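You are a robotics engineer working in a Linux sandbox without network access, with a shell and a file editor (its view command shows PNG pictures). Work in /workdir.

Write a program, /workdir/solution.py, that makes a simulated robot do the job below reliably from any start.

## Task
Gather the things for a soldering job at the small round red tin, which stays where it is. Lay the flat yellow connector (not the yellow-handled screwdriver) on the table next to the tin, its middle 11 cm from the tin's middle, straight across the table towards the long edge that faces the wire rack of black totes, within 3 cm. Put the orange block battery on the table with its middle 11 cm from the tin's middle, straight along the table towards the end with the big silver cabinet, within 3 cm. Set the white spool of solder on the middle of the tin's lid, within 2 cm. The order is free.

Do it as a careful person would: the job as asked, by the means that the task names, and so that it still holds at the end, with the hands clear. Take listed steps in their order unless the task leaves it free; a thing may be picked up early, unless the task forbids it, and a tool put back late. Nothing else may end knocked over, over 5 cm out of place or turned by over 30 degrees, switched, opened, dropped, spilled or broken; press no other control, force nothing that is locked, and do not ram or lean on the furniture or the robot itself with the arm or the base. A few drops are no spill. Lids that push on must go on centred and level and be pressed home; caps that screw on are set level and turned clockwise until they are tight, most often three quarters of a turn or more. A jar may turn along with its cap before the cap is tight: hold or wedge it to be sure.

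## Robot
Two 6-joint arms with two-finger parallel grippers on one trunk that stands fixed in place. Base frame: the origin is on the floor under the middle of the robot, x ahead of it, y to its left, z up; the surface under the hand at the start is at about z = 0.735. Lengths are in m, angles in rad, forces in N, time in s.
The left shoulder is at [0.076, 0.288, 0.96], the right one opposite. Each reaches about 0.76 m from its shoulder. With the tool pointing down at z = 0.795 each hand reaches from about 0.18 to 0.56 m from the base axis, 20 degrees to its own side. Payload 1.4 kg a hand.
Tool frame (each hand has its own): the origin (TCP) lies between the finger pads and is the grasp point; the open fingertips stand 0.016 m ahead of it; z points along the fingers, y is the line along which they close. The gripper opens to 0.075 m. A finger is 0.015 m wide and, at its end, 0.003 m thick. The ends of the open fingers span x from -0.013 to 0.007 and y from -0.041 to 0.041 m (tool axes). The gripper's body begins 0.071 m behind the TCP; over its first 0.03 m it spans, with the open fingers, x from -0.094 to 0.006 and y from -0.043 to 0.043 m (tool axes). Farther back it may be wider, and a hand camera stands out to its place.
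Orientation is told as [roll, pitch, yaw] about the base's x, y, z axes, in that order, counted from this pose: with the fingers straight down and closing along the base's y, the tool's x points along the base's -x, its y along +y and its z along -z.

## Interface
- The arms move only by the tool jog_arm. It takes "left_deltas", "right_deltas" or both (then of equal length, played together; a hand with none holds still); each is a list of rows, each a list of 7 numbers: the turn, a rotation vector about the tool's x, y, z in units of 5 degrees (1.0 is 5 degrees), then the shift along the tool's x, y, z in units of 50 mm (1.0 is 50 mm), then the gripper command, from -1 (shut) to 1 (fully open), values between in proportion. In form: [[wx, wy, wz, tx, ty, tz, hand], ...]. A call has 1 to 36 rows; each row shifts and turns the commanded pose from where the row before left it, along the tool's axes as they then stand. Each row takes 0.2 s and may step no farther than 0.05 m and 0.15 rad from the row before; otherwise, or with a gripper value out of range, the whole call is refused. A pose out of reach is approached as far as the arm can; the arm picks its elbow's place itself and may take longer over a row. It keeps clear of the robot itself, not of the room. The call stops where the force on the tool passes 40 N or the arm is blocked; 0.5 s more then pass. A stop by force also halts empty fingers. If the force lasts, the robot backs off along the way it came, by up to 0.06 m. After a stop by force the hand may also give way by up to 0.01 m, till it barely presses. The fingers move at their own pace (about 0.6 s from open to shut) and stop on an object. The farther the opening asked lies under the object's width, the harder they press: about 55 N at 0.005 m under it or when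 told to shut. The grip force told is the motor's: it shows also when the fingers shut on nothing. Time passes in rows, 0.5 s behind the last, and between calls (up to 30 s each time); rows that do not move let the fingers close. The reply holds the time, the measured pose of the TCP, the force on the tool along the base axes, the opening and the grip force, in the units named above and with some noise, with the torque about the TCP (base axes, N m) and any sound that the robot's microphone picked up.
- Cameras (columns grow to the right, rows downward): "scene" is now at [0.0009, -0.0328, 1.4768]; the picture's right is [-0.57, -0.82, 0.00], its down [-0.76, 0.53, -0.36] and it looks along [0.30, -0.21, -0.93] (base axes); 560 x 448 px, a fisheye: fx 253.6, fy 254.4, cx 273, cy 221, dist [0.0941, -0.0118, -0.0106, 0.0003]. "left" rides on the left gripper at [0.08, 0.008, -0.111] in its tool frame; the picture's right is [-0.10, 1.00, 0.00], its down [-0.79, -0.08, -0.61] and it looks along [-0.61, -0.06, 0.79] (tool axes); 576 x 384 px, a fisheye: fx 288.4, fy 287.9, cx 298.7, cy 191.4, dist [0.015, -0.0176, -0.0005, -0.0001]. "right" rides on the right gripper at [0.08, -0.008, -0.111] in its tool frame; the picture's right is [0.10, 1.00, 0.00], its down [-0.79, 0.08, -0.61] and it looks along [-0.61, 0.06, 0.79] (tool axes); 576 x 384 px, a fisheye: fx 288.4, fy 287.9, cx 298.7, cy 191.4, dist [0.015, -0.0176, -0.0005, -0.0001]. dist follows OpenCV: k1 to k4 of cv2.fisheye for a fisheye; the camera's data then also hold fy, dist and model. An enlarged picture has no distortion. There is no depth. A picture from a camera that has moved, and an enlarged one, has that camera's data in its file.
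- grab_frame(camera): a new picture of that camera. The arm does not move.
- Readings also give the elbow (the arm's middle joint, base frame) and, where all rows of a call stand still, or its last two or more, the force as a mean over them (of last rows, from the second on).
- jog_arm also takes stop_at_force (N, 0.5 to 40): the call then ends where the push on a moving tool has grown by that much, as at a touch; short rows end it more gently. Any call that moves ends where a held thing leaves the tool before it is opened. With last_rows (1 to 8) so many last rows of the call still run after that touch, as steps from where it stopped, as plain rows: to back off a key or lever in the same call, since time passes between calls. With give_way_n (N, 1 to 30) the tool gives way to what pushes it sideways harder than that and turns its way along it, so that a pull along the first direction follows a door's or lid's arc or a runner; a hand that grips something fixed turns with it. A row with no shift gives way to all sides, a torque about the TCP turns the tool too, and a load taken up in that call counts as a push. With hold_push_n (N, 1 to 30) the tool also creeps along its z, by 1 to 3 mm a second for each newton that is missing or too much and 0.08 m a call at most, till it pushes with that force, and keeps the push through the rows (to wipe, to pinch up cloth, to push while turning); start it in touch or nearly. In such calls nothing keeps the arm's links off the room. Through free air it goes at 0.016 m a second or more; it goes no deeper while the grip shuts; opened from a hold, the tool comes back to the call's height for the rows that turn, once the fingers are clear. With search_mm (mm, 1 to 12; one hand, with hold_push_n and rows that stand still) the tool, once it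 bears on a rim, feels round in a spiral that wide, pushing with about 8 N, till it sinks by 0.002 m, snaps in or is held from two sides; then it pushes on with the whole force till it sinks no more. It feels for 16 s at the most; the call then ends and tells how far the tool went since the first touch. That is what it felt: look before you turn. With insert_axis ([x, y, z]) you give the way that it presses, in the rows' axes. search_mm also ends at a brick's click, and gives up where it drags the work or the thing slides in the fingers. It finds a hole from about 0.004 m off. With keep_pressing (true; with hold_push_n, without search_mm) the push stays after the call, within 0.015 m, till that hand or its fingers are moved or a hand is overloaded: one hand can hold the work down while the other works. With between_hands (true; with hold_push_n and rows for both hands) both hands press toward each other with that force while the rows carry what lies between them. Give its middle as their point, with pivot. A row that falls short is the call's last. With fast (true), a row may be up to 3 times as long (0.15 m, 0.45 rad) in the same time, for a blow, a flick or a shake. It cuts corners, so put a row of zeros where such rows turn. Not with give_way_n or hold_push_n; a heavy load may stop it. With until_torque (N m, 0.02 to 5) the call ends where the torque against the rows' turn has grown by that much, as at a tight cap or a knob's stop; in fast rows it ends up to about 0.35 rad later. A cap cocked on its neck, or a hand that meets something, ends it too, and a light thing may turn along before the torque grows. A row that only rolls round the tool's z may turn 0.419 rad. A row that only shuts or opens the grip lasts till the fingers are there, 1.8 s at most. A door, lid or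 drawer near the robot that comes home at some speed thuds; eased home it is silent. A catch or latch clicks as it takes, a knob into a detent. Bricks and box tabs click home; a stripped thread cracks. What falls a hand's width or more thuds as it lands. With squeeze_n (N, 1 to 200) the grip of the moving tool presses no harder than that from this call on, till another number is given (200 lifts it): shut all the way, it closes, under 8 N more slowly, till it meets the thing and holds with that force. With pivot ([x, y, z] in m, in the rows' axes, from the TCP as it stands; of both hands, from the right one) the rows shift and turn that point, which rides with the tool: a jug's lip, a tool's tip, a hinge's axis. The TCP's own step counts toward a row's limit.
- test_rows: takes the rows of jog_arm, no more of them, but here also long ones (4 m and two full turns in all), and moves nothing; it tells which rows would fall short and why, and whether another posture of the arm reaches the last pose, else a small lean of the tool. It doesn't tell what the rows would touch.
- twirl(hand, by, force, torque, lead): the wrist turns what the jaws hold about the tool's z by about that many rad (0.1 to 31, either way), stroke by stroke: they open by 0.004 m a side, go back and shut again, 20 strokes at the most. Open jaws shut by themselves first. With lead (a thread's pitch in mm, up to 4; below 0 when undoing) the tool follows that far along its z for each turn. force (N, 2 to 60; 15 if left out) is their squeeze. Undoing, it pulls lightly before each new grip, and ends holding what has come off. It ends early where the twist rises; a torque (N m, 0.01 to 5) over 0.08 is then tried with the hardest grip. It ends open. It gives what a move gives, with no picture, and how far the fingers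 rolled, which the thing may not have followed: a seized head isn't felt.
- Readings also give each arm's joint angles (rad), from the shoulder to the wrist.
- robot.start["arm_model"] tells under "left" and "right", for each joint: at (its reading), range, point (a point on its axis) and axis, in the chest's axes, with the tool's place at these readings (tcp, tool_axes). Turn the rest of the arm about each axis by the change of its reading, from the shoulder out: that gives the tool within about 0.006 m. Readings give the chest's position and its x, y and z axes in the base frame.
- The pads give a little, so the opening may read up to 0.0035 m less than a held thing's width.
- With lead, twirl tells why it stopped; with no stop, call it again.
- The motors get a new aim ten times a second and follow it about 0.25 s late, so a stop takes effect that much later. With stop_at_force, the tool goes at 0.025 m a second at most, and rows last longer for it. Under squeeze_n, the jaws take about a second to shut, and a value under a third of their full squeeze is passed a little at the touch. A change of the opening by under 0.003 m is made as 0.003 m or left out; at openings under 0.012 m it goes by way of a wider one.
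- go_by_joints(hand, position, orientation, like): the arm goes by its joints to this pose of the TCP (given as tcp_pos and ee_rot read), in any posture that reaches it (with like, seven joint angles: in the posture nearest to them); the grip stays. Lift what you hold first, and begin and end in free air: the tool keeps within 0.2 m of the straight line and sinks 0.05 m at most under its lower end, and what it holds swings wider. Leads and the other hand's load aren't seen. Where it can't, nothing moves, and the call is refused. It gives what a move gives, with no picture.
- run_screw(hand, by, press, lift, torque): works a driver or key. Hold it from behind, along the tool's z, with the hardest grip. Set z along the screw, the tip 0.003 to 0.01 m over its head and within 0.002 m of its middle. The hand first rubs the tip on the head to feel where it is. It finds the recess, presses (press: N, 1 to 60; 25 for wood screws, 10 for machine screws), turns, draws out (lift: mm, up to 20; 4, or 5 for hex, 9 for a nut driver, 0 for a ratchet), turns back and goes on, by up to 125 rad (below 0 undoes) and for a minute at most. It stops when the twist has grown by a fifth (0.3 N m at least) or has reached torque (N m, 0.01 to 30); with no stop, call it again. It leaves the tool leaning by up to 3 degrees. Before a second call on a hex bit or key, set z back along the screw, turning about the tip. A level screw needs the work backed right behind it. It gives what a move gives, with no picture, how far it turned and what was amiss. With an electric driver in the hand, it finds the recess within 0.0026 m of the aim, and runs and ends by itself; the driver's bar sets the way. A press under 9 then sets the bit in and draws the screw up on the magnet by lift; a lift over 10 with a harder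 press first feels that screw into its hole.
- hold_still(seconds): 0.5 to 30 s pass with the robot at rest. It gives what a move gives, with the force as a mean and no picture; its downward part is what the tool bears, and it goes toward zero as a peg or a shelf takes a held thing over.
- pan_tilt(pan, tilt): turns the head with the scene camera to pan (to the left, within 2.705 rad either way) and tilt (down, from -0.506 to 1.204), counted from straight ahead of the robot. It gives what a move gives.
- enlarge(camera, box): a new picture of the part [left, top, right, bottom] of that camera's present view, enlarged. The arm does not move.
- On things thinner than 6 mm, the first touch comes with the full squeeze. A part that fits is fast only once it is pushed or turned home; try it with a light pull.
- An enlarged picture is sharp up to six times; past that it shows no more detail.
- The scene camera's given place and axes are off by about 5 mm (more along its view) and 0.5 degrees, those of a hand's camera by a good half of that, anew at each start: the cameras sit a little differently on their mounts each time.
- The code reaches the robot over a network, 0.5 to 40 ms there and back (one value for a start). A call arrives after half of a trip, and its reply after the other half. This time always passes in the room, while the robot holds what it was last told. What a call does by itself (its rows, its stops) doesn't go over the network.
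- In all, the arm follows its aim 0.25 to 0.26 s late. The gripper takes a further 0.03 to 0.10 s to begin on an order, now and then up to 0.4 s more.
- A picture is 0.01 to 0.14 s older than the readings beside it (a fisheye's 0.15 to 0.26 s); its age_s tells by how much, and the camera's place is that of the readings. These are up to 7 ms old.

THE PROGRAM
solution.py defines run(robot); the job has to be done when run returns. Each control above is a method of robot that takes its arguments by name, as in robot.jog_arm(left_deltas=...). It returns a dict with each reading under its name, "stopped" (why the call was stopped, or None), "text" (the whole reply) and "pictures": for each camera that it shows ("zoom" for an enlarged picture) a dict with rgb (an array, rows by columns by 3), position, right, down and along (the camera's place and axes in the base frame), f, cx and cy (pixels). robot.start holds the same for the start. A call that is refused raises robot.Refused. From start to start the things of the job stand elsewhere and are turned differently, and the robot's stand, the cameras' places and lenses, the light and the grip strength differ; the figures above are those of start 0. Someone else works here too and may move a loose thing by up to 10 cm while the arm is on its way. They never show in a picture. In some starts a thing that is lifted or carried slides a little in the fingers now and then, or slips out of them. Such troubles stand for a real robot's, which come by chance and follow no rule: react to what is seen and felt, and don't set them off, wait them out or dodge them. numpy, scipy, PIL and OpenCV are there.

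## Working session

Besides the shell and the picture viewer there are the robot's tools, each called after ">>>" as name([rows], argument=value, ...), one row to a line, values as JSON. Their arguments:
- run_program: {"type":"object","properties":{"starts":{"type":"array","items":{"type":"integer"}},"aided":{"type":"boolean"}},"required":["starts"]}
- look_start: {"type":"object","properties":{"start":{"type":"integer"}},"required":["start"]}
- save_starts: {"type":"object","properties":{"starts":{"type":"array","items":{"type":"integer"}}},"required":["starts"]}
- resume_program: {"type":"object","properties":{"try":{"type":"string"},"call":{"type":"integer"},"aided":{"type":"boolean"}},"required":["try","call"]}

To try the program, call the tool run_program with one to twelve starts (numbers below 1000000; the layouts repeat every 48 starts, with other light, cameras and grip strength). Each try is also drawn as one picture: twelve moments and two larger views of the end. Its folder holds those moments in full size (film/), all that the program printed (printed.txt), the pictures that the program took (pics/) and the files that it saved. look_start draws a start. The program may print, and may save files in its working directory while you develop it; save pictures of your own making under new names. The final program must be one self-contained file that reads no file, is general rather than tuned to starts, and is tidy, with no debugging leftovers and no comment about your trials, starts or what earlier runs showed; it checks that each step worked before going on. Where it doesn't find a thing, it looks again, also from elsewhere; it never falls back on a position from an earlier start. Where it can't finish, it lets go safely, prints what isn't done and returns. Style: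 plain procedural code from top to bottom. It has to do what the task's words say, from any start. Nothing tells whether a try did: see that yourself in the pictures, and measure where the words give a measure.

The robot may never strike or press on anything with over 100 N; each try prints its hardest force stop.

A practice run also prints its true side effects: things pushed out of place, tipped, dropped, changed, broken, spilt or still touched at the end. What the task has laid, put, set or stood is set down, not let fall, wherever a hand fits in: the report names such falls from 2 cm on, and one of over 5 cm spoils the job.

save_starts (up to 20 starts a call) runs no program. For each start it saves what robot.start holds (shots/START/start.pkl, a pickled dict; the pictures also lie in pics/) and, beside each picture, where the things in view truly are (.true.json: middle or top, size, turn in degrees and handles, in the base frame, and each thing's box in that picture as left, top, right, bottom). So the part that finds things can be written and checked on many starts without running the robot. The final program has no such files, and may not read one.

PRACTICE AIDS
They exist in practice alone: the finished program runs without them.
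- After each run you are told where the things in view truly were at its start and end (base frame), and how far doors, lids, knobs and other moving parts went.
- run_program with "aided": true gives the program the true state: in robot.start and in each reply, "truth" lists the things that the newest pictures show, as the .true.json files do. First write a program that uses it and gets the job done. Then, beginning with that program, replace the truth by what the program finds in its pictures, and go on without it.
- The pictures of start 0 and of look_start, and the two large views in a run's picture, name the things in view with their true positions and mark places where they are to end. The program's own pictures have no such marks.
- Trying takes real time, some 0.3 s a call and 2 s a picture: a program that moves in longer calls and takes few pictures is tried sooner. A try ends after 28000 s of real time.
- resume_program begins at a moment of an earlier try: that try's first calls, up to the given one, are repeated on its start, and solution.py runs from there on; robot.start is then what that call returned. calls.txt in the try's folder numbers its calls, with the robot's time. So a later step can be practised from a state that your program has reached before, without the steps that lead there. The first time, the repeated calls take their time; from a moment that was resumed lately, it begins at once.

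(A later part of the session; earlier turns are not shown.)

View /workdir/pics/a.jpg

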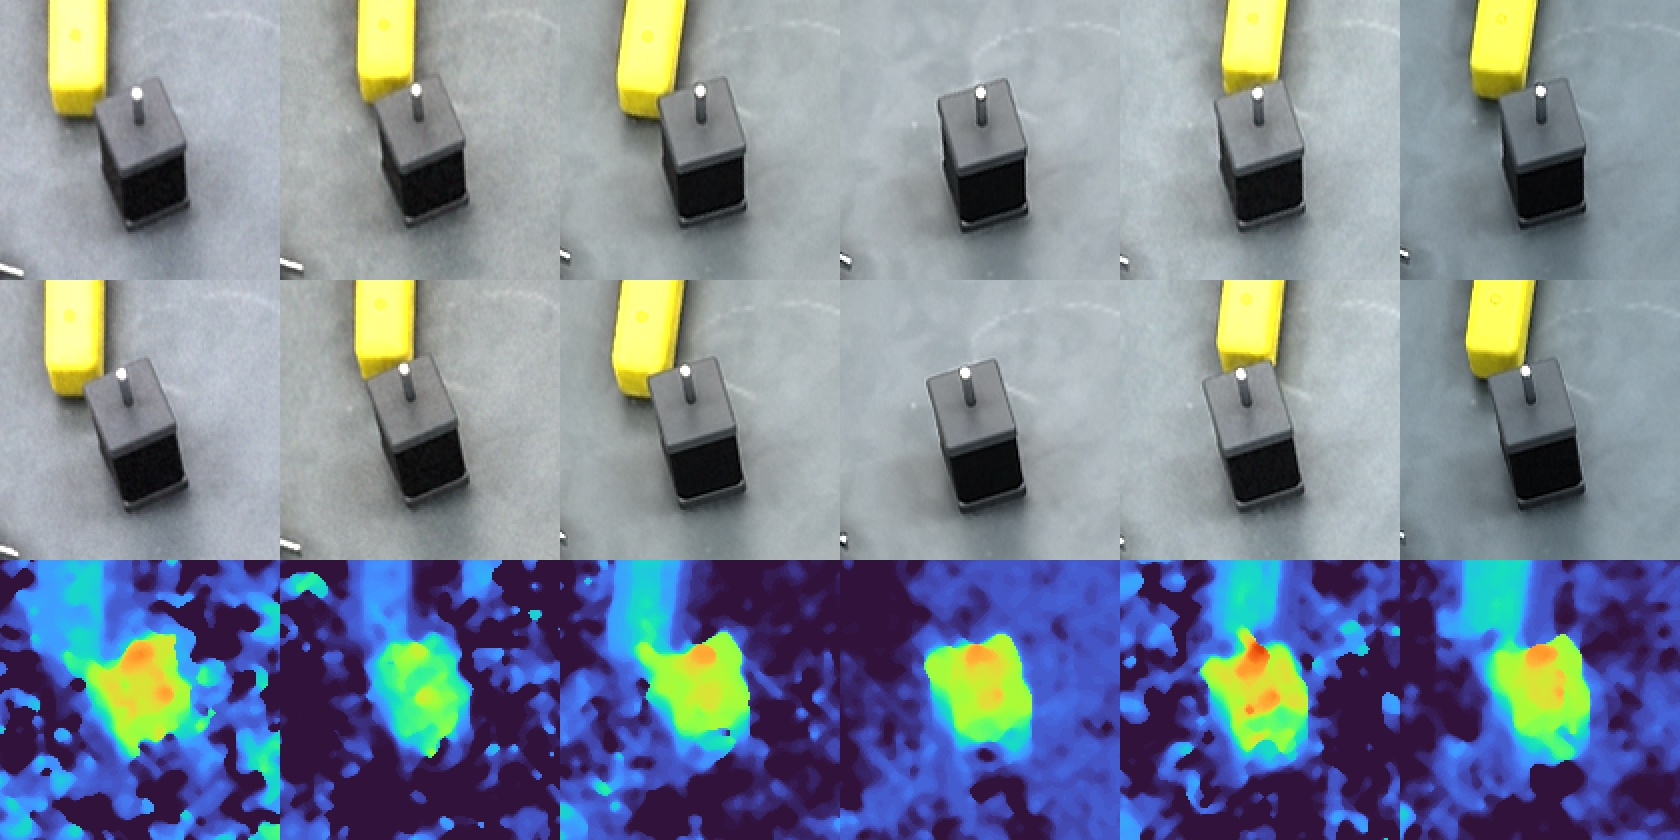

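```bash
cd /workdir && wc -l src/*.py && cat src/a_head.py src/c_motion.py
```

```text
  274 src/a_head.py
  297 src/b_vision.py
  168 src/c_motion.py
  278 src/d_survey.py
  186 src/e_plan.py
  329 src/f_job.py
  131 src/z_dev.py
 1663 total
"""Gather a connector, a battery and a spool of solder at the red tin.

The head camera finds the things, the table's edge, the rack and the height of
the clutter. Each thing is then moved by the grip that keeps the most room
round the hand; the hand's camera corrects the arm's readings on the way, and
the head camera checks the result. Lengths are in m and angles in rad.
"""
from contextlib import suppress
from itertools import product
from types import SimpleNamespace

import cv2
import numpy as np
from scipy import ndimage, signal
from scipy.spatial.transform import Rotation

TABLE = 0.735
BESIDE_TIN = 0.11
UP = np.array([0.0, 0.0, 1.0])
DEGREE = np.pi / 180


# ---------------------------------------------------------------- geometry

def turned(axis, angle):
    """Rotation matrices about a base axis, for one angle or an array of them."""
    angle = np.asarray(angle, float)
    vectors = angle.reshape(-1, 1) * np.eye(3)["xyz".index(axis)]
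    return Rotation.from_rotvec(vectors).as_matrix().reshape(angle.shape + (3, 3))


def matrix(vector):
    return Rotation.from_rotvec(vector).as_matrix()


def vector(rotation):
    return Rotation.from_matrix(rotation).as_rotvec()


def level(angle):
    """Level unit vectors at these bearings."""
    return np.stack([np.cos(angle), np.sin(angle), 0 * np.asarray(angle)], -1)


def bearing_of(way):
    return np.arctan2(way[..., 1], way[..., 0])


def length(way):
    return np.linalg.norm(way, axis=-1)


def apart(a, b):
    """Level distance between points."""
    return length((a - b)[..., :2])


def carried(pose, points):
    """Points given in the frame of a pose, or of several, in the base frame."""
    position, axes = pose
    return position[..., None, :] + points @ np.swapaxes(axes, -1, -2)


def corners(size):
    return np.array(list(product((-0.5, 0.5), repeat=3))) * np.asarray(size)


def ring(radius, height):
    return radius * level(np.arange(32) * np.pi / 16) + height * UP


def block(size, rounding, height=0.0):
    """Points on a box with rounded edges."""
    ways = np.array(list(product((0, 1), repeat=3))[1:], float)
    ways /= np.linalg.norm(ways, axis=1, keepdims=True)
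    eighth = np.array(size) / 2 - rounding + rounding * ways
    return (corners(2)[:, None] * eighth).reshape(-1, 3) + height * UP


def picked(pose, index):
    return pose[0][index], pose[1][index]


def box_distance(points, middle, axes, size):
    beyond = np.abs((points - middle) @ axes) - np.asarray(size) / 2
    return length(np.maximum(beyond, 0)) + np.minimum(beyond.max(-1), 0)


# -------------------------------------------------------------- the things

SIZE = {"spool": np.array([0.058, 0.058, 0.031]),
        "tin": np.array([0.054, 0.054, 0.059]),
        "battery": np.array([0.026, 0.017, 0.048]),
        "connector": np.array([0.074, 0.026, 0.022])}
ROUND = ("tin", "spool")

# Convex parts whose rims bound the colour of each thing in a picture.
PARTS = {"tin": [np.r_[ring(0.025, -0.0295), ring(0.025, 0.02)],
                 np.r_[ring(0.0267, 0.018), ring(0.0267, 0.0285), ring(0.026, 0.0295)]],
         "spool": [np.r_[ring(0.029, 0.0155), ring(0.029, 0.0135)],
                   np.r_[ring(0.029, -0.0155), ring(0.029, -0.0135)],
                   ring(0.009, 0.0155)],
         "battery": [block((0.0254, 0.0167, 0.0455), 0.0016, -0.00125),
                     block((0.0254, 0.0167, 0.002), 0.001, 0.0205)],
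         "connector": [block(SIZE["connector"], 0.0045)]}

# The ways each thing can rest; the first is the proper one.
RESTS = {"tin": [np.eye(3)],
         "spool": [np.eye(3), turned("y", np.pi / 2)],
         "battery": [np.eye(3), turned("y", np.pi / 2), turned("y", np.pi / 2) @ turned("z", np.pi / 2)],
         "connector": [np.eye(3)]}


def new_thing(kind, middle, axes):
    return SimpleNamespace(kind=kind, middle=np.array(middle, float), axes=axes)


def extent(thing, way):
    """The thing's size along a direction."""
    own = np.abs(np.einsum("...i,...ij->...j", way, thing.axes))
    if thing.kind in ROUND:
        return SIZE[thing.kind][0] * length(own[..., :2]) + SIZE[thing.kind][2] * own[..., 2]
    return own @ SIZE[thing.kind]


def upright(thing):
    return abs(thing.axes[2, 2]) > 0.9


def surface(thing):
    return np.concatenate(PARTS[thing.kind]) @ thing.axes.T + thing.middle


def thing_distance(points, thing):
    if thing.kind not in ROUND:
        return box_distance(points, thing.middle, thing.axes, SIZE[thing.kind])
    own = (points - thing.middle) @ thing.axes
    flat = np.stack([np.hypot(own[..., 0], own[..., 1]), 0 * own[..., 1], own[..., 2]], -1)
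    return box_distance(flat, 0, np.eye(3), SIZE[thing.kind])


# ------------------------------------------------------------------ the arms

SIDE = {"left": 1.0, "right": -1.0}
SHOULDER = {hand: np.array([0.06, 0.3 * side, 0.96]) for hand, side in SIDE.items()}
SHOULDER_OFFSET, UPPER_ARM, WRIST_LINK = 0.02, 0.264, 0.074
FOREARM, FOREARM_BEND = np.hypot(0.245, 0.06), np.arctan2(0.06, 0.245)
WRIST_TO_TCP = np.array([0.044, 0.0, 0.1663])
FINGERS_DOWN = np.diag([-1.0, 1.0, -1.0])
PARKED = np.array([0.0, -0.05, 0.0, 1.3, 0.0, np.pi / 2, 0.0])
INWARD = 0.4
LOWEST = np.array([-2.583, -1.536, -np.inf, 0.035, -1.536, 0.035, -2.059])
HIGHEST = np.array([3.019, 2.059, np.inf, 3.054, 1.536, 3.107, 2.059])
WIDEST = 0.075

# The plate that carries the arms, and the shoulders on it: middle and size.
PLATE = (np.array([0.04, 0.0, 0.878]), np.array([0.22, 0.82, 0.03]))
BODY = [PLATE] + [(place - 0.01 * UP, np.array([0.1, 0.1, 0.11])) for place in SHOULDER.values()]
CLEAR_OF_PLATE = 0.23


def joints_for(hand, position, axes):
    """Joint angles for TCP poses, and how much reach each leaves to spare."""
    side = SIDE[hand]
    across, along = axes[..., 0], axes[..., 2]
    wrist = position - axes @ WRIST_TO_TCP - SHOULDER[hand]
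    bearing = bearing_of(wrist)
    outward = level(bearing)
    pitch = np.arctan2(-along[..., 2], (along * outward).sum(-1))
    swing = np.arcsin(np.clip((along * np.cross(UP, outward)).sum(-1), -1, 1))
    out = np.hypot(wrist[..., 0], wrist[..., 1]) - SHOULDER_OFFSET - WRIST_LINK * np.cos(pitch)
    up = wrist[..., 2] + WRIST_LINK * np.sin(pitch)
    span = np.hypot(out, up)
    elbow = np.arccos(np.clip((span ** 2 - UPPER_ARM ** 2 - FOREARM ** 2) / (2 * UPPER_ARM * FOREARM), -1, 1))
    lean = np.arctan2(out, up) - np.arctan2(FOREARM * np.sin(elbow), UPPER_ARM + FOREARM * np.cos(elbow))
    unrolled = -np.sin(pitch)[..., None] * outward - np.cos(pitch)[..., None] * UP
    roll = np.arctan2((np.cross(unrolled, across) * along).sum(-1), (unrolled * across).sum(-1))
    wrist_pitch = pitch - lean - elbow - FOREARM_BEND + np.pi / 2
    joints = [-side * bearing, lean, 0 * lean, elbow + FOREARM_BEND, wrist_pitch, np.pi / 2 + side * swing, -side * roll]
    return np.stack(joints, -1), UPPER_ARM + FOREARM - span


def pose_for(hand, joints):
    """TCP poses for joint angles, and points along the arm from the shoulder to the wrist."""
    side = SIDE[hand]
    outward = level(-side * joints[..., 0])

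    def dipped(angle):
        return np.cos(angle)[..., None] * outward - np.sin(angle)[..., None] * UP

    forearm_pitch = joints[..., 1] + joints[..., 3] - np.pi / 2
    pitch = forearm_pitch + joints[..., 4]
    shoulder = SHOULDER[hand] + SHOULDER_OFFSET * outward
    elbow = shoulder + UPPER_ARM * dipped(joints[..., 1] - np.pi / 2)
    forearm_end = elbow + FOREARM * dipped(forearm_pitch - FOREARM_BEND)
    wrist = forearm_end + WRIST_LINK * dipped(pitch)
    swing, roll = side * (joints[..., 5:6] - np.pi / 2), -side * joints[..., 6:7]
    along = np.cos(swing) * dipped(pitch) + np.sin(swing) * np.cross(UP, outward)
    unrolled = dipped(pitch + np.pi / 2)
    across = np.cos(roll) * unrolled + np.sin(roll) * np.cross(along, unrolled)
    axes = np.stack([across, np.cross(along, across), along], -1)
    links = [shoulder + part * (elbow - shoulder) for part in (0.4, 0.7, 1.0)]
    links += [elbow + part * (forearm_end - elbow) for part in (0.25, 0.5, 0.75, 1.0)]
    links += [wrist, wrist - 0.05 * unrolled]
    return wrist + axes @ WRIST_TO_TCP, axes, np.stack(links, -2)


def tool_axes(heading, tilt, bank=0.0):
    """Fingers tilted from straight down toward a heading, their closing line banked."""
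    return turned("z", heading) @ turned("x", bank) @ turned("y", -np.asarray(tilt)) @ FINGERS_DOWN


def within_reach(hand, position, axes, reserve=0.0):
    """The poses, drawn in toward the shoulder where the elbow would have to straighten."""
    for _ in range(4):
        joints, spare = joints_for(hand, position, axes)
        position = position + np.minimum(spare - 0.002 - reserve, 0)[..., None] * level(-SIDE[hand] * joints[..., 0])
    return position, axes


def risen(hand, position, axes, rise):
    """The poses raised. Near the plate they also move ahead, and at the end of the reach they are drawn in."""
    ahead = np.minimum(CLEAR_OF_PLATE - position[..., :1], rise - 0.025).clip(0)
    return within_reach(hand, position + rise * UP + ahead * level(0.0), axes)


def in_range(joints):
    return np.clip(joints, LOWEST + 0.03, HIGHEST - 0.03)


def joint_path(hand, *stations):
    """TCP poses along straight lines between sets of joint angles, closer together where each line ends."""
    stations, legs = in_range(stations), []
    for start, end in zip(stations, stations[1:]):
        parts = np.sin(np.linspace(0, np.pi / 2, int(np.abs(end - start).max() / 0.045) + 2)[1:, None])
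        legs.append(start + parts * (end - start))
    return pose_for(hand, np.concatenate(legs))[:2]


def straight_path(hand, start, end, pace):
    """TCP poses on the straight way to an end, spaced by the pace, and closer where a joint has far to turn."""
    twist = vector(start[1].T @ end[1])
    parts = np.linspace(0, 1, 201)[:, None]
    way = start[0] + parts * (end[0] - start[0]), start[1] @ matrix(parts * twist)
    turning = np.abs(np.diff(joints_for(hand, *way)[0], axis=0)).max(1)
    effort = np.maximum(max(length(end[0] - start[0]), length(twist) / 3, 1e-6) / 200, turning / 5).cumsum()
    marks = np.linspace(0, effort[-1], int(effort[-1] / pace) + 2)[1:]
    return picked(way, 1 + np.searchsorted(effort, marks).clip(0, 199))


def finger_points(opening, side):
    """Points on one finger, in the tool frame."""
    # From the tip back: z, the x of the slanted edge, and the thickness.
    sections = np.array([(0.016, -0.005, 0.003), (0.004, -0.014, 0.006), (-0.01, -0.024, 0.01), (-0.025, -0.035, 0.015),
                         (-0.04, -0.047, 0.02), (-0.056, -0.062, 0.027), (-0.066, -0.09, 0.031)])
    sections = np.r_[sections, (sections[:4] + sections[1:5]) / 2]
    shut = np.array([[x, side * y, z] for z, back, thick in sections
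                     for x in (0.005, back / 2, back) for y in (0.0, thick)])
    return shut + np.multiply.outer(opening, [0, side / 2, 0])[..., None, :]


def both_fingers(opening):
    return np.concatenate([finger_points(opening, side) for side in (1, -1)], -2)


def hand_points(hand):
    """Points on the gripper's body and on its camera, in the tool frame."""
    lens = np.array([0.08, 0.008 * SIDE[hand], -0.111])
    look = turned("y", -0.657)
    cube = np.array(list(product((-0.012, 0, 0.012), (-0.013, 0, 0.013), (-0.027, -0.003)))) @ look.T + lens
    stalk = [[x, lens[1] * x / lens[0] + y, -0.114] for x in (0.015, 0.035, 0.055, 0.07) for y in (-0.005, 0.005)]
    rail = list(product(np.linspace(-0.094, 0.006, 6), np.linspace(-0.045, 0.045, 5), [-0.071]))
    behind = list(product((-0.094, -0.044, 0.006), (-0.045, 0, 0.045), [-0.1]))
    return np.r_[cube, stalk, rail, behind]


# ------------------------------------------------------------ moving the arms
#
# A pose is a position and a matrix of axes. "Read" poses are what the robot
# tells; "true" poses include the error that the hand's camera has shown.

class Setback(Exception):
    """A step did not work out."""


def new_cell(robot):
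    """Everything that is known about the robot and the table."""
    cell = SimpleNamespace(robot=robot, readings=robot.start, things={}, clutter=None, home_pan=0.0,
                           toward_rack=None, failed=[],
                           opening={hand: WIDEST for hand in SIDE},
                           error={hand: (np.zeros(3), np.eye(3)) for hand in SIDE})
    cell.command = {hand: read_pose(cell, hand) for hand in SIDE}
    return cell


def read_pose(cell, hand, readings=None):
    readings = readings or cell.readings
    turn = Rotation.from_euler("xyz", readings[hand + "_ee_rot"]).as_matrix()
    return np.array(readings[hand + "_tcp_pos"], float), turn @ FINGERS_DOWN


def true_pose(cell, hand):
    return as_true(cell, hand, read_pose(cell, hand))


def as_read(cell, hand, pose):
    shift, turn = cell.error[hand]
    return pose[0] - shift, turn.T @ pose[1]


def joints_at(cell, hand, pose):
    return joints_for(hand, *as_read(cell, hand, pose))[0]


def as_true(cell, hand, pose):
    shift, turn = cell.error[hand]
    return pose[0] + shift, turn @ pose[1]


def raised(cell, hand, pose, rise):
    return as_true(cell, hand, risen(hand, *as_read(cell, hand, pose), rise))


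def backed(cell, hand, pose, back):
    """True poses drawn back along the fingers; the farther, the more they are upright and the elbow is bent."""
    axes = matrix(np.cross(UP, pose[1][..., 2]) * back / 0.3) @ pose[1]
    read = as_read(cell, hand, (pose[0] - back * axes[..., 2], axes))
    return as_true(cell, hand, within_reach(hand, *read, reserve=0.1 * back))


def grip_width(cell, hand):
    return cell.readings[hand + "_grip_width"]


def go_to(cell, hand, pose):
    """Go by the joints to a read pose. This also settles where the command stands."""
    orientation = Rotation.from_matrix(pose[1] @ FINGERS_DOWN).as_euler("xyz")
    cell.command[hand] = pose
    with suppress(cell.robot.Refused):
        cell.readings = cell.robot.go_by_joints(hand=hand, position=pose[0].tolist(), orientation=orientation.tolist(),
                                                like=joints_for(hand, *pose)[0].tolist())


def jog(cell, hand, poses, pace):
    """Lead the command through read poses, by the pace a row at most, and check that the hand follows."""
    position, axes = cell.command[hand]
    rows, stopped = [], None
    for pose in poses:
        for goal, goal_axes in zip(*straight_path(hand, (position, axes), pose, pace)):
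            row = [*(vector(axes.T @ goal_axes) / (5 * DEGREE)), *((goal - position) @ axes / 0.05),
                   2 * cell.opening[hand] / WIDEST - 1]
            rows.append([float(value) for value in row])
            position, axes = goal, goal_axes
    while rows and not stopped:
        cell.readings = cell.robot.jog_arm(**{hand + "_deltas": rows[:36]})
        rows, stopped = rows[36:], cell.readings["stopped"]
    cell.command[hand] = position, axes
    if stopped or length(position - read_pose(cell, hand)[0]) > 0.025:
        say('STOP', hand, stopped, cell.readings[hand + "_force"], (position - read_pose(cell, hand)[0]) * 1000)  #dev
        go_to(cell, hand, read_pose(cell, hand))
        raise Setback(stopped or f"the {hand} hand did not follow")


def set_opening(cell, hand, opening):
    cell.opening[hand] = float(np.clip(opening, 0, WIDEST))
    jog(cell, hand, [cell.command[hand]], 0.01)


def travel(cell, hand, stations, pace=0.045):
    """Move through free air by way of these sets of joint angles."""
    jog(cell, hand, zip(*joint_path(hand, joints_for(hand, *cell.command[hand])[0], *stations)), pace)


def way_in(cell, hand, pose):
    """Joint angles from the parked arm to a pose: first round, then down."""
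    joints = joints_at(cell, hand, pose)
    return [np.r_[joints[0], PARKED[1:]], joints]


def miss_of(cell, hand, goal):
    position, axes = true_pose(cell, hand)
    return length(goal[0] - position) + 0.06 * length(vector(goal[1] @ axes.T))


def ease(cell, hand, goal, within):
    """Go gently to a true pose, moving the command on by what friction leaves of the way."""
    for _ in range(8):
        say('   ease', (true_pose(cell, hand)[0] - goal[0]) * 1000, vector(true_pose(cell, hand)[1] @ goal[1].T) / DEGREE, 'lead', (cell.command[hand][0] - read_pose(cell, hand)[0]) * 1000, cell.readings[hand + "_force"], level=2)  #dev
        if miss_of(cell, hand, goal) < within:
            return
        (position, axes), (aim, aim_axes) = true_pose(cell, hand), cell.command[hand]
        jog(cell, hand, [within_reach(hand, aim + goal[0] - position, goal[1] @ axes.T @ aim_axes)], 0.006)
    if miss_of(cell, hand, goal) > within + 0.005:
        raise Setback(f"the {hand} hand did not get to its place")


def lift(cell, hand, rise, pace=0.012):
    """Raise the hand. It tilts where a joint comes to the end of its range."""
    rises = np.linspace(0, rise, int(rise / 0.025) + 2)[1:, None]
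    joints = joints_for(hand, *risen(hand, *cell.command[hand], rises))[0]
    jog(cell, hand, zip(*pose_for(hand, in_range(joints))[:2]), pace)


def sink(cell, hand, depth):
    """Go down in short steps till the hand stops following. Tells whether it did within this depth.

    The joints are soft, so a touch shows far sooner in the hand's place than in the force.
    """
    heights = []
    for _ in range(int(depth / 0.002)):
        position, axes = cell.command[hand]
        jog(cell, hand, [within_reach(hand, position - 0.002 * UP, axes)], 0.004)
        heights.append(read_pose(cell, hand)[0][2])
        say('   down', true_pose(cell, hand)[0] * 1000, 'lead', (cell.command[hand][0] - read_pose(cell, hand)[0]) * 1000, cell.readings[hand + "_force"], level=2)  #dev
        under_way = heights[0] - heights[-1] > 0.005 or heights[-1] - position[2] > 0.01
        if under_way and len(heights) > 2 and heights[-3] - heights[-1] < 0.001:
            jog(cell, hand, [(position + 0.001 * UP, axes)], 0.004)
            return True
    return False


def swing_in(cell, hand):
    """Swing the hand level toward the robot's middle, away from tall things that may stand beside or over it."""
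    position, axes = cell.command[hand]
    offset = position - SHOULDER[hand]
    angle = -SIDE[hand] * max(SIDE[hand] * bearing_of(offset) + INWARD, 0)
    with suppress(Setback):
        jog(cell, hand, [(SHOULDER[hand] + turn @ offset, axes) for turn in turned("z", np.linspace(0, angle, 8))], 0.02)


def park(cell, hand):
    """Take the arm up and to its side, out of the head camera's way. Where it is held up, it backs off first."""
    for _ in range(4):
        with suppress(Setback):
            lift(cell, hand, max(1.12 - cell.command[hand][0][2], 0), 0.04)
            travel(cell, hand, [np.r_[joints_for(hand, *cell.command[hand])[0][0], PARKED[1:]], PARKED])
            break
        with suppress(Setback):
            position, axes = cell.command[hand]
            jog(cell, hand, [within_reach(hand, position - 0.03 * axes[:, 2], axes)], 0.01)
    go_to(cell, hand, pose_for(hand, PARKED)[:2])
    cell.error[hand] = np.zeros(3), np.eye(3)
```

```bash
cd /workdir && cat src/f_job.py
```

```text
# ---------------------------------------------- looking with the hand's camera

GOOD_FIT = 0.45


def hand_close_up(cell, hand, thing, radius):
    """A close picture of where a thing should be, or None if that is out of the camera's view."""
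    camera = hand_camera(cell, hand)
    return enlarged(cell, hand, camera, thing.middle, radius) if in_view(camera, thing.middle, 20) else None


def close_outlines(close, thing, within, hidden):
    found = outlines(close, thing.kind, thing.middle, within, hidden)
    return found + (edge_outlines(close, thing, hidden) if thing.kind in ("spool", "battery") else [])


def hand_fit(sights, pivot, doubt, start):
    """The hand's shift and turn and the loose thing's slide that explain these (outline, thing) pairs."""
    def corrected(values):
        turn = matrix(values[3:6])
        return [(SimpleNamespace(**{**vars(outline), "rim": outline.rim @ turn.T,
                                    "camera": moved_camera(outline.camera, values[:3], turn, pivot)}),
                 thing if thing.kind == "tin" else shifted(thing, values[6:])) for outline, thing in sights]

    spread = np.array([0.011] * 3 + [3.3 * DEGREE] * 3 + [0.005, 0.005, 8 * DEGREE]) * doubt
    values = best_fit(lambda trial: [rim_gaps(outline.camera["position"], outline.rim, thing)
                                     for outline, thing in corrected(trial)], spread, start)
    draw_fit(corrected(values))  #dev
    score = min(match(*sight, strictness=2 * doubt ** 2) for sight in corrected(values))
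    return SimpleNamespace(sights=sights, values=values, score=score - (length(values / spread) / 5) ** 4)


def best_sight(found, thing, pivot, doubt):
    """The best fit of a thing to one of these outlines, or None. From afar a battery's turn can be mistaken."""
    turns = [0, np.pi / 2] if thing.kind == "battery" and upright(thing) and doubt == 1 else [0]
    fits = []
    for outline, turn in product(found, turns):
        guess = shifted(thing, [0, 0, turn])
        offset = guess.middle - outline.camera["position"]
        for shift in np.zeros(3), offset - length(offset) * likeliest_ray(outline, guess):
            fits.append(hand_fit([(outline, guess)], pivot, doubt, np.r_[shift, np.zeros(6)]))
    say('  saw', thing.kind, *[(round(float(f.score), 2), f.sights[0][0].shows, f.values * UNITS) for f in sorted(fits, key=lambda f: -f.score)[:1]], level=1)  #dev
    return max(fits, key=lambda fit: fit.score, default=None)


def sight_of(cell, hand, thing, doubt):
    """Look at a thing with the hand's camera. Gives a fit or None, and whether the thing should have shown."""
    close = hand_close_up(cell, hand, thing, 0.07)
    if close is None:
        return None, False
    pivot, camera, best = true_pose(cell, hand)[0], close, None
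    for _ in range(2):
        hidden = behind_arms(cell, close) | behind_others(cell, camera, thing.kind, thing.middle)
        keep_sight(close, thing, hidden, 0.03, true_pose(cell, hand))  #dev
        fit = best_sight(close_outlines(close, thing, 0.045, hidden), thing, pivot, doubt)
        if fit and fit.score > (best.score if best else GOOD_FIT):
            best = fit
        if not fit or not 0.1 < fit.score < 0.85:
            break
        # What stands in front of the thing shifts along with it.
        camera = moved_camera(close, fit.values[:3], matrix(fit.values[3:6]), pivot)
    return best, share(hidden, silhouette(camera, shape_of(thing))) < 0.4


def correct_hand(cell, hand, kinds, doubt, settling=0.5):
    """Correct the hand's error, and a loose thing's place, by what its camera sees.

    Tells whether the first of the things is as expected: seen or, on a later look, hidden.
    """
    cell.readings = cell.robot.hold_still(seconds=settling)
    best, in_sight = sight_of(cell, hand, cell.things[kinds[0]], doubt)
    if not best:
        say('  unseen', kinds[0], 'in sight' if in_sight else 'hidden', level=1)  #dev
        return doubt < 1 and not in_sight
    other = sight_of(cell, hand, cell.things[kinds[1]], doubt)[0] if kinds[1:] else None
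    if other:
        start = np.r_[other.values[:6], best.values[6:] + np.r_[(other.values - best.values)[:2], 0]]
        both = hand_fit(best.sights + other.sights, true_pose(cell, hand)[0], doubt, start)
        say('  both', round(both.score, 2), both.values * UNITS, level=1)  #dev
        if both.score < 0.2 and min(best.score, other.score) > 0.8:
            return False
        best = both if both.score > GOOD_FIT else best
    thing, (shift, turn) = best.sights[0][1], cell.error[hand]
    cell.error[hand] = shift + best.values[:3], matrix(best.values[3:6]) @ turn
    cell.things[thing.kind] = thing if thing.kind == "tin" else shifted(thing, best.values[6:])
    say('  error', cell.error[hand][0] * 1000, vector(cell.error[hand][1]) / DEGREE, level=1)  #dev
    return True


def measured_hold(cell, hand, hold):
    """The hold as the hand's camera shows it; a thing may have turned or slid in the fingers."""
    cell.readings = cell.robot.hold_still(seconds=0.5)
    pose = true_pose(cell, hand)
    close = hand_close_up(cell, hand, held_thing(hold, pose), 0.06)
    if close is None:
        return hold

    def slid(values):
        turn = matrix(values[3:])
        return new_thing(hold.kind, PAD + values[:3] + turn @ (hold.middle - PAD), turn @ hold.axes)

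    # The fingers tend to square a thing up, and it may swing about the line between them.
    line = hold.axes[:, np.abs(hold.axes[1]).argmax()]
    squared = np.r_[0, 0, 0, np.cross(line, [0, np.sign(line[1]), 0]) * (hold.kind not in ROUND)]
    guesses = [np.zeros(6), squared] + [np.r_[0, 0, 0, 0, swing * DEGREE, 0] for swing in (-15, 15)]
    spread = np.array([0.006, 0.003, 0.006, 6 * DEGREE, 8 * DEGREE, 6 * DEGREE])
    best, best_score = hold, GOOD_FIT - 0.05
    keep_sight(close, held_thing(hold, pose), behind_arms(cell, close), 0.02, pose)  #dev
    for outline, guess in product(close_outlines(close, held_thing(hold, pose), 0.035, behind_arms(cell, close)), guesses):
        values = guess + best_fit(lambda trial: [rim_gaps(close["position"], outline.rim,
                                                          held_thing(slid(guess + trial), pose))], spread)
        score = match(outline, held_thing(slid(values), pose), 1.0) - 0.08 * min(length(values / spread), 3)
        draw_fit([(outline, held_thing(slid(values), pose))])  #dev
        say('  hold', round(score, 2), values * UNITS[:6], level=1)  #dev
        if score > best_score:
            best, best_score = slid(values), score
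    say('  held at', describe(cell, held_thing(best, pose)), true_height(held_thing(best, pose)), round(best_score, 2), level=1)  #dev
    return best


# ------------------------------------------------------------ moving a thing

def holding(cell, hand):
    return cell.opening[hand] == 0 and grip_width(cell, hand) > 0.008


def check_grip(cell, hand, kind):
    if not holding(cell, hand):
        raise Setback(f"the {kind} is not in the fingers")


def reach_for(cell, plan):
    """Bring the open fingers round a thing, looking on the way. The plan is renewed at the first look."""
    hand, kind = plan.hand, plan.hold.kind

    def station(back):
        return backed(cell, hand, pose_on(cell.things[kind], plan.hold), back)

    def look(kinds, doubt):
        if not any(correct_hand(cell, hand, kinds, doubt, settling) for settling in (0.5, 3.0)):
            raise Setback(f"the {kind} is not where it was")

    travel(cell, hand, way_in(cell, hand, station(FAR_LOOK)))
    look([kind, "tin"], 1)
    renewed = best_plan(cell, cell.things[kind], plan.spot, [hand], true_pose(cell, hand)[1])
    if renewed is None:
        raise Setback(f"there is no room to grip the {kind}")
    plan.hold, plan.opening = renewed.hold, renewed.opening
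    if miss_of(cell, hand, station(FAR_LOOK)) > 0.03:
        travel(cell, hand, [joints_at(cell, hand, station(FAR_LOOK))], 0.02)
        look([kind, "tin"], 0.7)
    set_opening(cell, hand, plan.opening)
    ease(cell, hand, station(NEAR_LOOK), 0.004)
    look([kind, "tin"], 0.5)
    ease(cell, hand, station(0.025), 0.004)
    ease(cell, hand, station(0), 0.003)
    look([kind], 0.4)
    ease(cell, hand, station(0), 0.003)


def pick_up(cell, plan):
    hand, kind = plan.hand, plan.hold.kind
    plan.grip = true_pose(cell, hand)
    plan.hold = hold_of(cell.things[kind], plan.grip)
    set_opening(cell, hand, 0)
    say('  grip', grip_width(cell, hand), cell.readings[hand + '_grasp_force'], level=1)  #dev
    check_grip(cell, hand, kind)
    lift(cell, hand, 0.04)
    check_grip(cell, hand, kind)


def carry(cell, hand, hold, end):
    """Carry the held thing till it is over its place at this TCP pose."""
    over, cost = best_carry(cell, hand, hold, true_pose(cell, hand), end)
    if not np.isfinite(cost):
        raise Setback(f"there is no way to carry the {hold.kind}")
    travel(cell, hand, [joints_at(cell, hand, pose) for pose in over], 0.02)
    check_grip(cell, hand, hold.kind)


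def deliver(cell, plan):
    """Carry the held thing to its spot and lower it till it rests there."""
    hand, kind = plan.hand, plan.hold.kind

    def placing():
        plan.hold = measured_hold(cell, hand, plan.hold)
        end, cost = best_placing(cell, hand, plan.hold, plan.spot, plan.opening, true_pose(cell, hand))
        say('  placing', round(cost, 2), tell_pose(end), level=1)  #dev
        if not np.isfinite(cost):
            raise Setback(f"there is no room to set the {kind} down")
        return end

    end = placing()
    carry(cell, hand, plan.hold, end)
    cell.things[kind] = held_thing(plan.hold, true_pose(cell, hand))
    correct_hand(cell, hand, ["tin"], 0.7)
    end = placing()
    ease(cell, hand, raised(cell, hand, end, 0.04), 0.005)
    ease(cell, hand, raised(cell, hand, end, 0.018), 0.003)
    touched = sink(cell, hand, 0.06)
    check_grip(cell, hand, kind)
    say('  touch', (true_pose(cell, hand)[0] - end[0]) * 1000, level=1)  #dev
    if not touched:
        raise Setback(f"the {kind} found nothing to rest on")


def put_back(cell, plan):
    """Lower the held thing where it came from or, if the way there is blocked, where it is."""
    with suppress(Setback):
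        carry(cell, plan.hand, plan.hold, plan.grip)
        ease(cell, plan.hand, raised(cell, plan.hand, plan.grip, 0.03), 0.005)
    with suppress(Setback):
        if holding(cell, plan.hand):
            sink(cell, plan.hand, 0.25)


def withdraw(cell, plan):
    """Let go, and take the hand up and away."""
    hand = plan.hand
    with suppress(Setback):
        if holding(cell, hand):
            cell.things[plan.hold.kind] = held_thing(plan.hold, true_pose(cell, hand))
            set_opening(cell, hand, plan.opening)
        lift(cell, hand, 0.08)
    cell.opening[hand] = WIDEST
    park(cell, hand)


def move_thing(cell, plan):
    """Try to move a thing as planned. Either way, the hand ends empty and parked."""
    try:
        reach_for(cell, plan)
        pick_up(cell, plan)
        deliver(cell, plan)
    except Setback as setback:
        print(f"Setback: {setback}.")
        say('SETBACK', setback)  #dev
        cell.failed.append(plan)
        if holding(cell, plan.hand):
            put_back(cell, plan)
    withdraw(cell, plan)


# ------------------------------------------------------------------- the job

TOLERANCE = {"connector": 0.03, "battery": 0.03, "spool": 0.02}
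MARGIN = 0.008
MOST_MOVES = 14


def spot_for(cell, kind):
    """The point that a thing is to rest on. Seen from the table, the cabinet is to the right of the rack."""
    under_tin = np.r_[cell.things["tin"].middle[:2], TABLE]
    return under_tin + {"connector": BESIDE_TIN * cell.toward_rack,
                        "battery": BESIDE_TIN * np.cross(cell.toward_rack, UP),
                        "spool": SIZE["tin"][2] * UP}[kind]


def in_place(cell, kind, margin):
    if kind not in cell.things or "tin" not in cell.things:
        return False
    thing = cell.things[kind]
    foot = thing.middle - extent(thing, UP) / 2 * UP
    say('  off', kind, (foot - spot_for(cell, kind)) * 1000, level=1)  #dev
    return length(foot - spot_for(cell, kind)) < TOLERANCE[kind] - margin


def next_plan(cell, kinds):
    """The easiest move. If no thing can go straight to its spot, one goes part of the way.

    The spool could be knocked off the tin, so it goes last unless it is in the way.
    """
    others = [kind for kind in kinds if kind != "spool"]
    crowded = [place for kind in others for place in (cell.things[kind].middle, spot_for(cell, kind))]
    in_the_way = "spool" in kinds and any(apart(cell.things["spool"].middle, place) < 0.09 for place in crowded)
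    for part, group in product((1.0, 0.5, 0.3, 0.7), (kinds if in_the_way else others, kinds)):
        plans = []
        for kind in group:
            thing, spot = cell.things[kind], spot_for(cell, kind)
            if part < 1:
                spot = np.r_[(thing.middle + part * (spot - thing.middle))[:2], TABLE]
            plan = best_plan(cell, thing, spot, SIDE)
            if plan and plan.cost < 2:
                return plan
            plans += [plan] if plan else []
        if plans:
            return min(plans, key=lambda plan: plan.cost)
    return None


def get_bearings(cell):
    """Clear the head's view, and find the tin and which way the table lies."""
    for hand in sorted(SIDE, key=lambda hand: abs(cell.command[hand][0][1])):
        swing_in(cell, hand)
        park(cell, hand)
    if survey(cell, ["tin"]):
        raise Setback("the tin was not found")
    ahead = bearing_of(cell.things["tin"].middle)
    cell.home_pan = ahead - np.copysign(STEREO_PAN / 2, ahead)
    cell.toward_rack = find_rack(cell)


def gather(cell):
    """Look, and move one thing, till the look shows all of them well within their tolerance."""
    for moves in range(MOST_MOVES + 1):
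        if "tin" in survey(cell, SIZE):
            raise Setback("the tin was not found")
        kinds = [kind for kind in TOLERANCE if kind in cell.things and not in_place(cell, kind, MARGIN)]
        if not kinds or moves == MOST_MOVES:
            return
        map_clutter(cell)
        plan = next_plan(cell, kinds)
        if plan is None:
            raise Setback(f"there is no safe way to move the {' or the '.join(kinds)}")
        move_thing(cell, plan)


def run(robot):
    cell = new_cell(robot)
    try:
        get_bearings(cell)
        gather(cell)
    except (Setback, robot.Refused) as setback:
        print(f"Stopped: {setback}.")
        say('STOPPED', setback)  #dev
    undone = [kind for kind in TOLERANCE if cell.toward_rack is None or not in_place(cell, kind, 0)]
    print(f"Not done: {', '.join(undone)}." if undone else "The connector, the battery and the spool are in place.")
```

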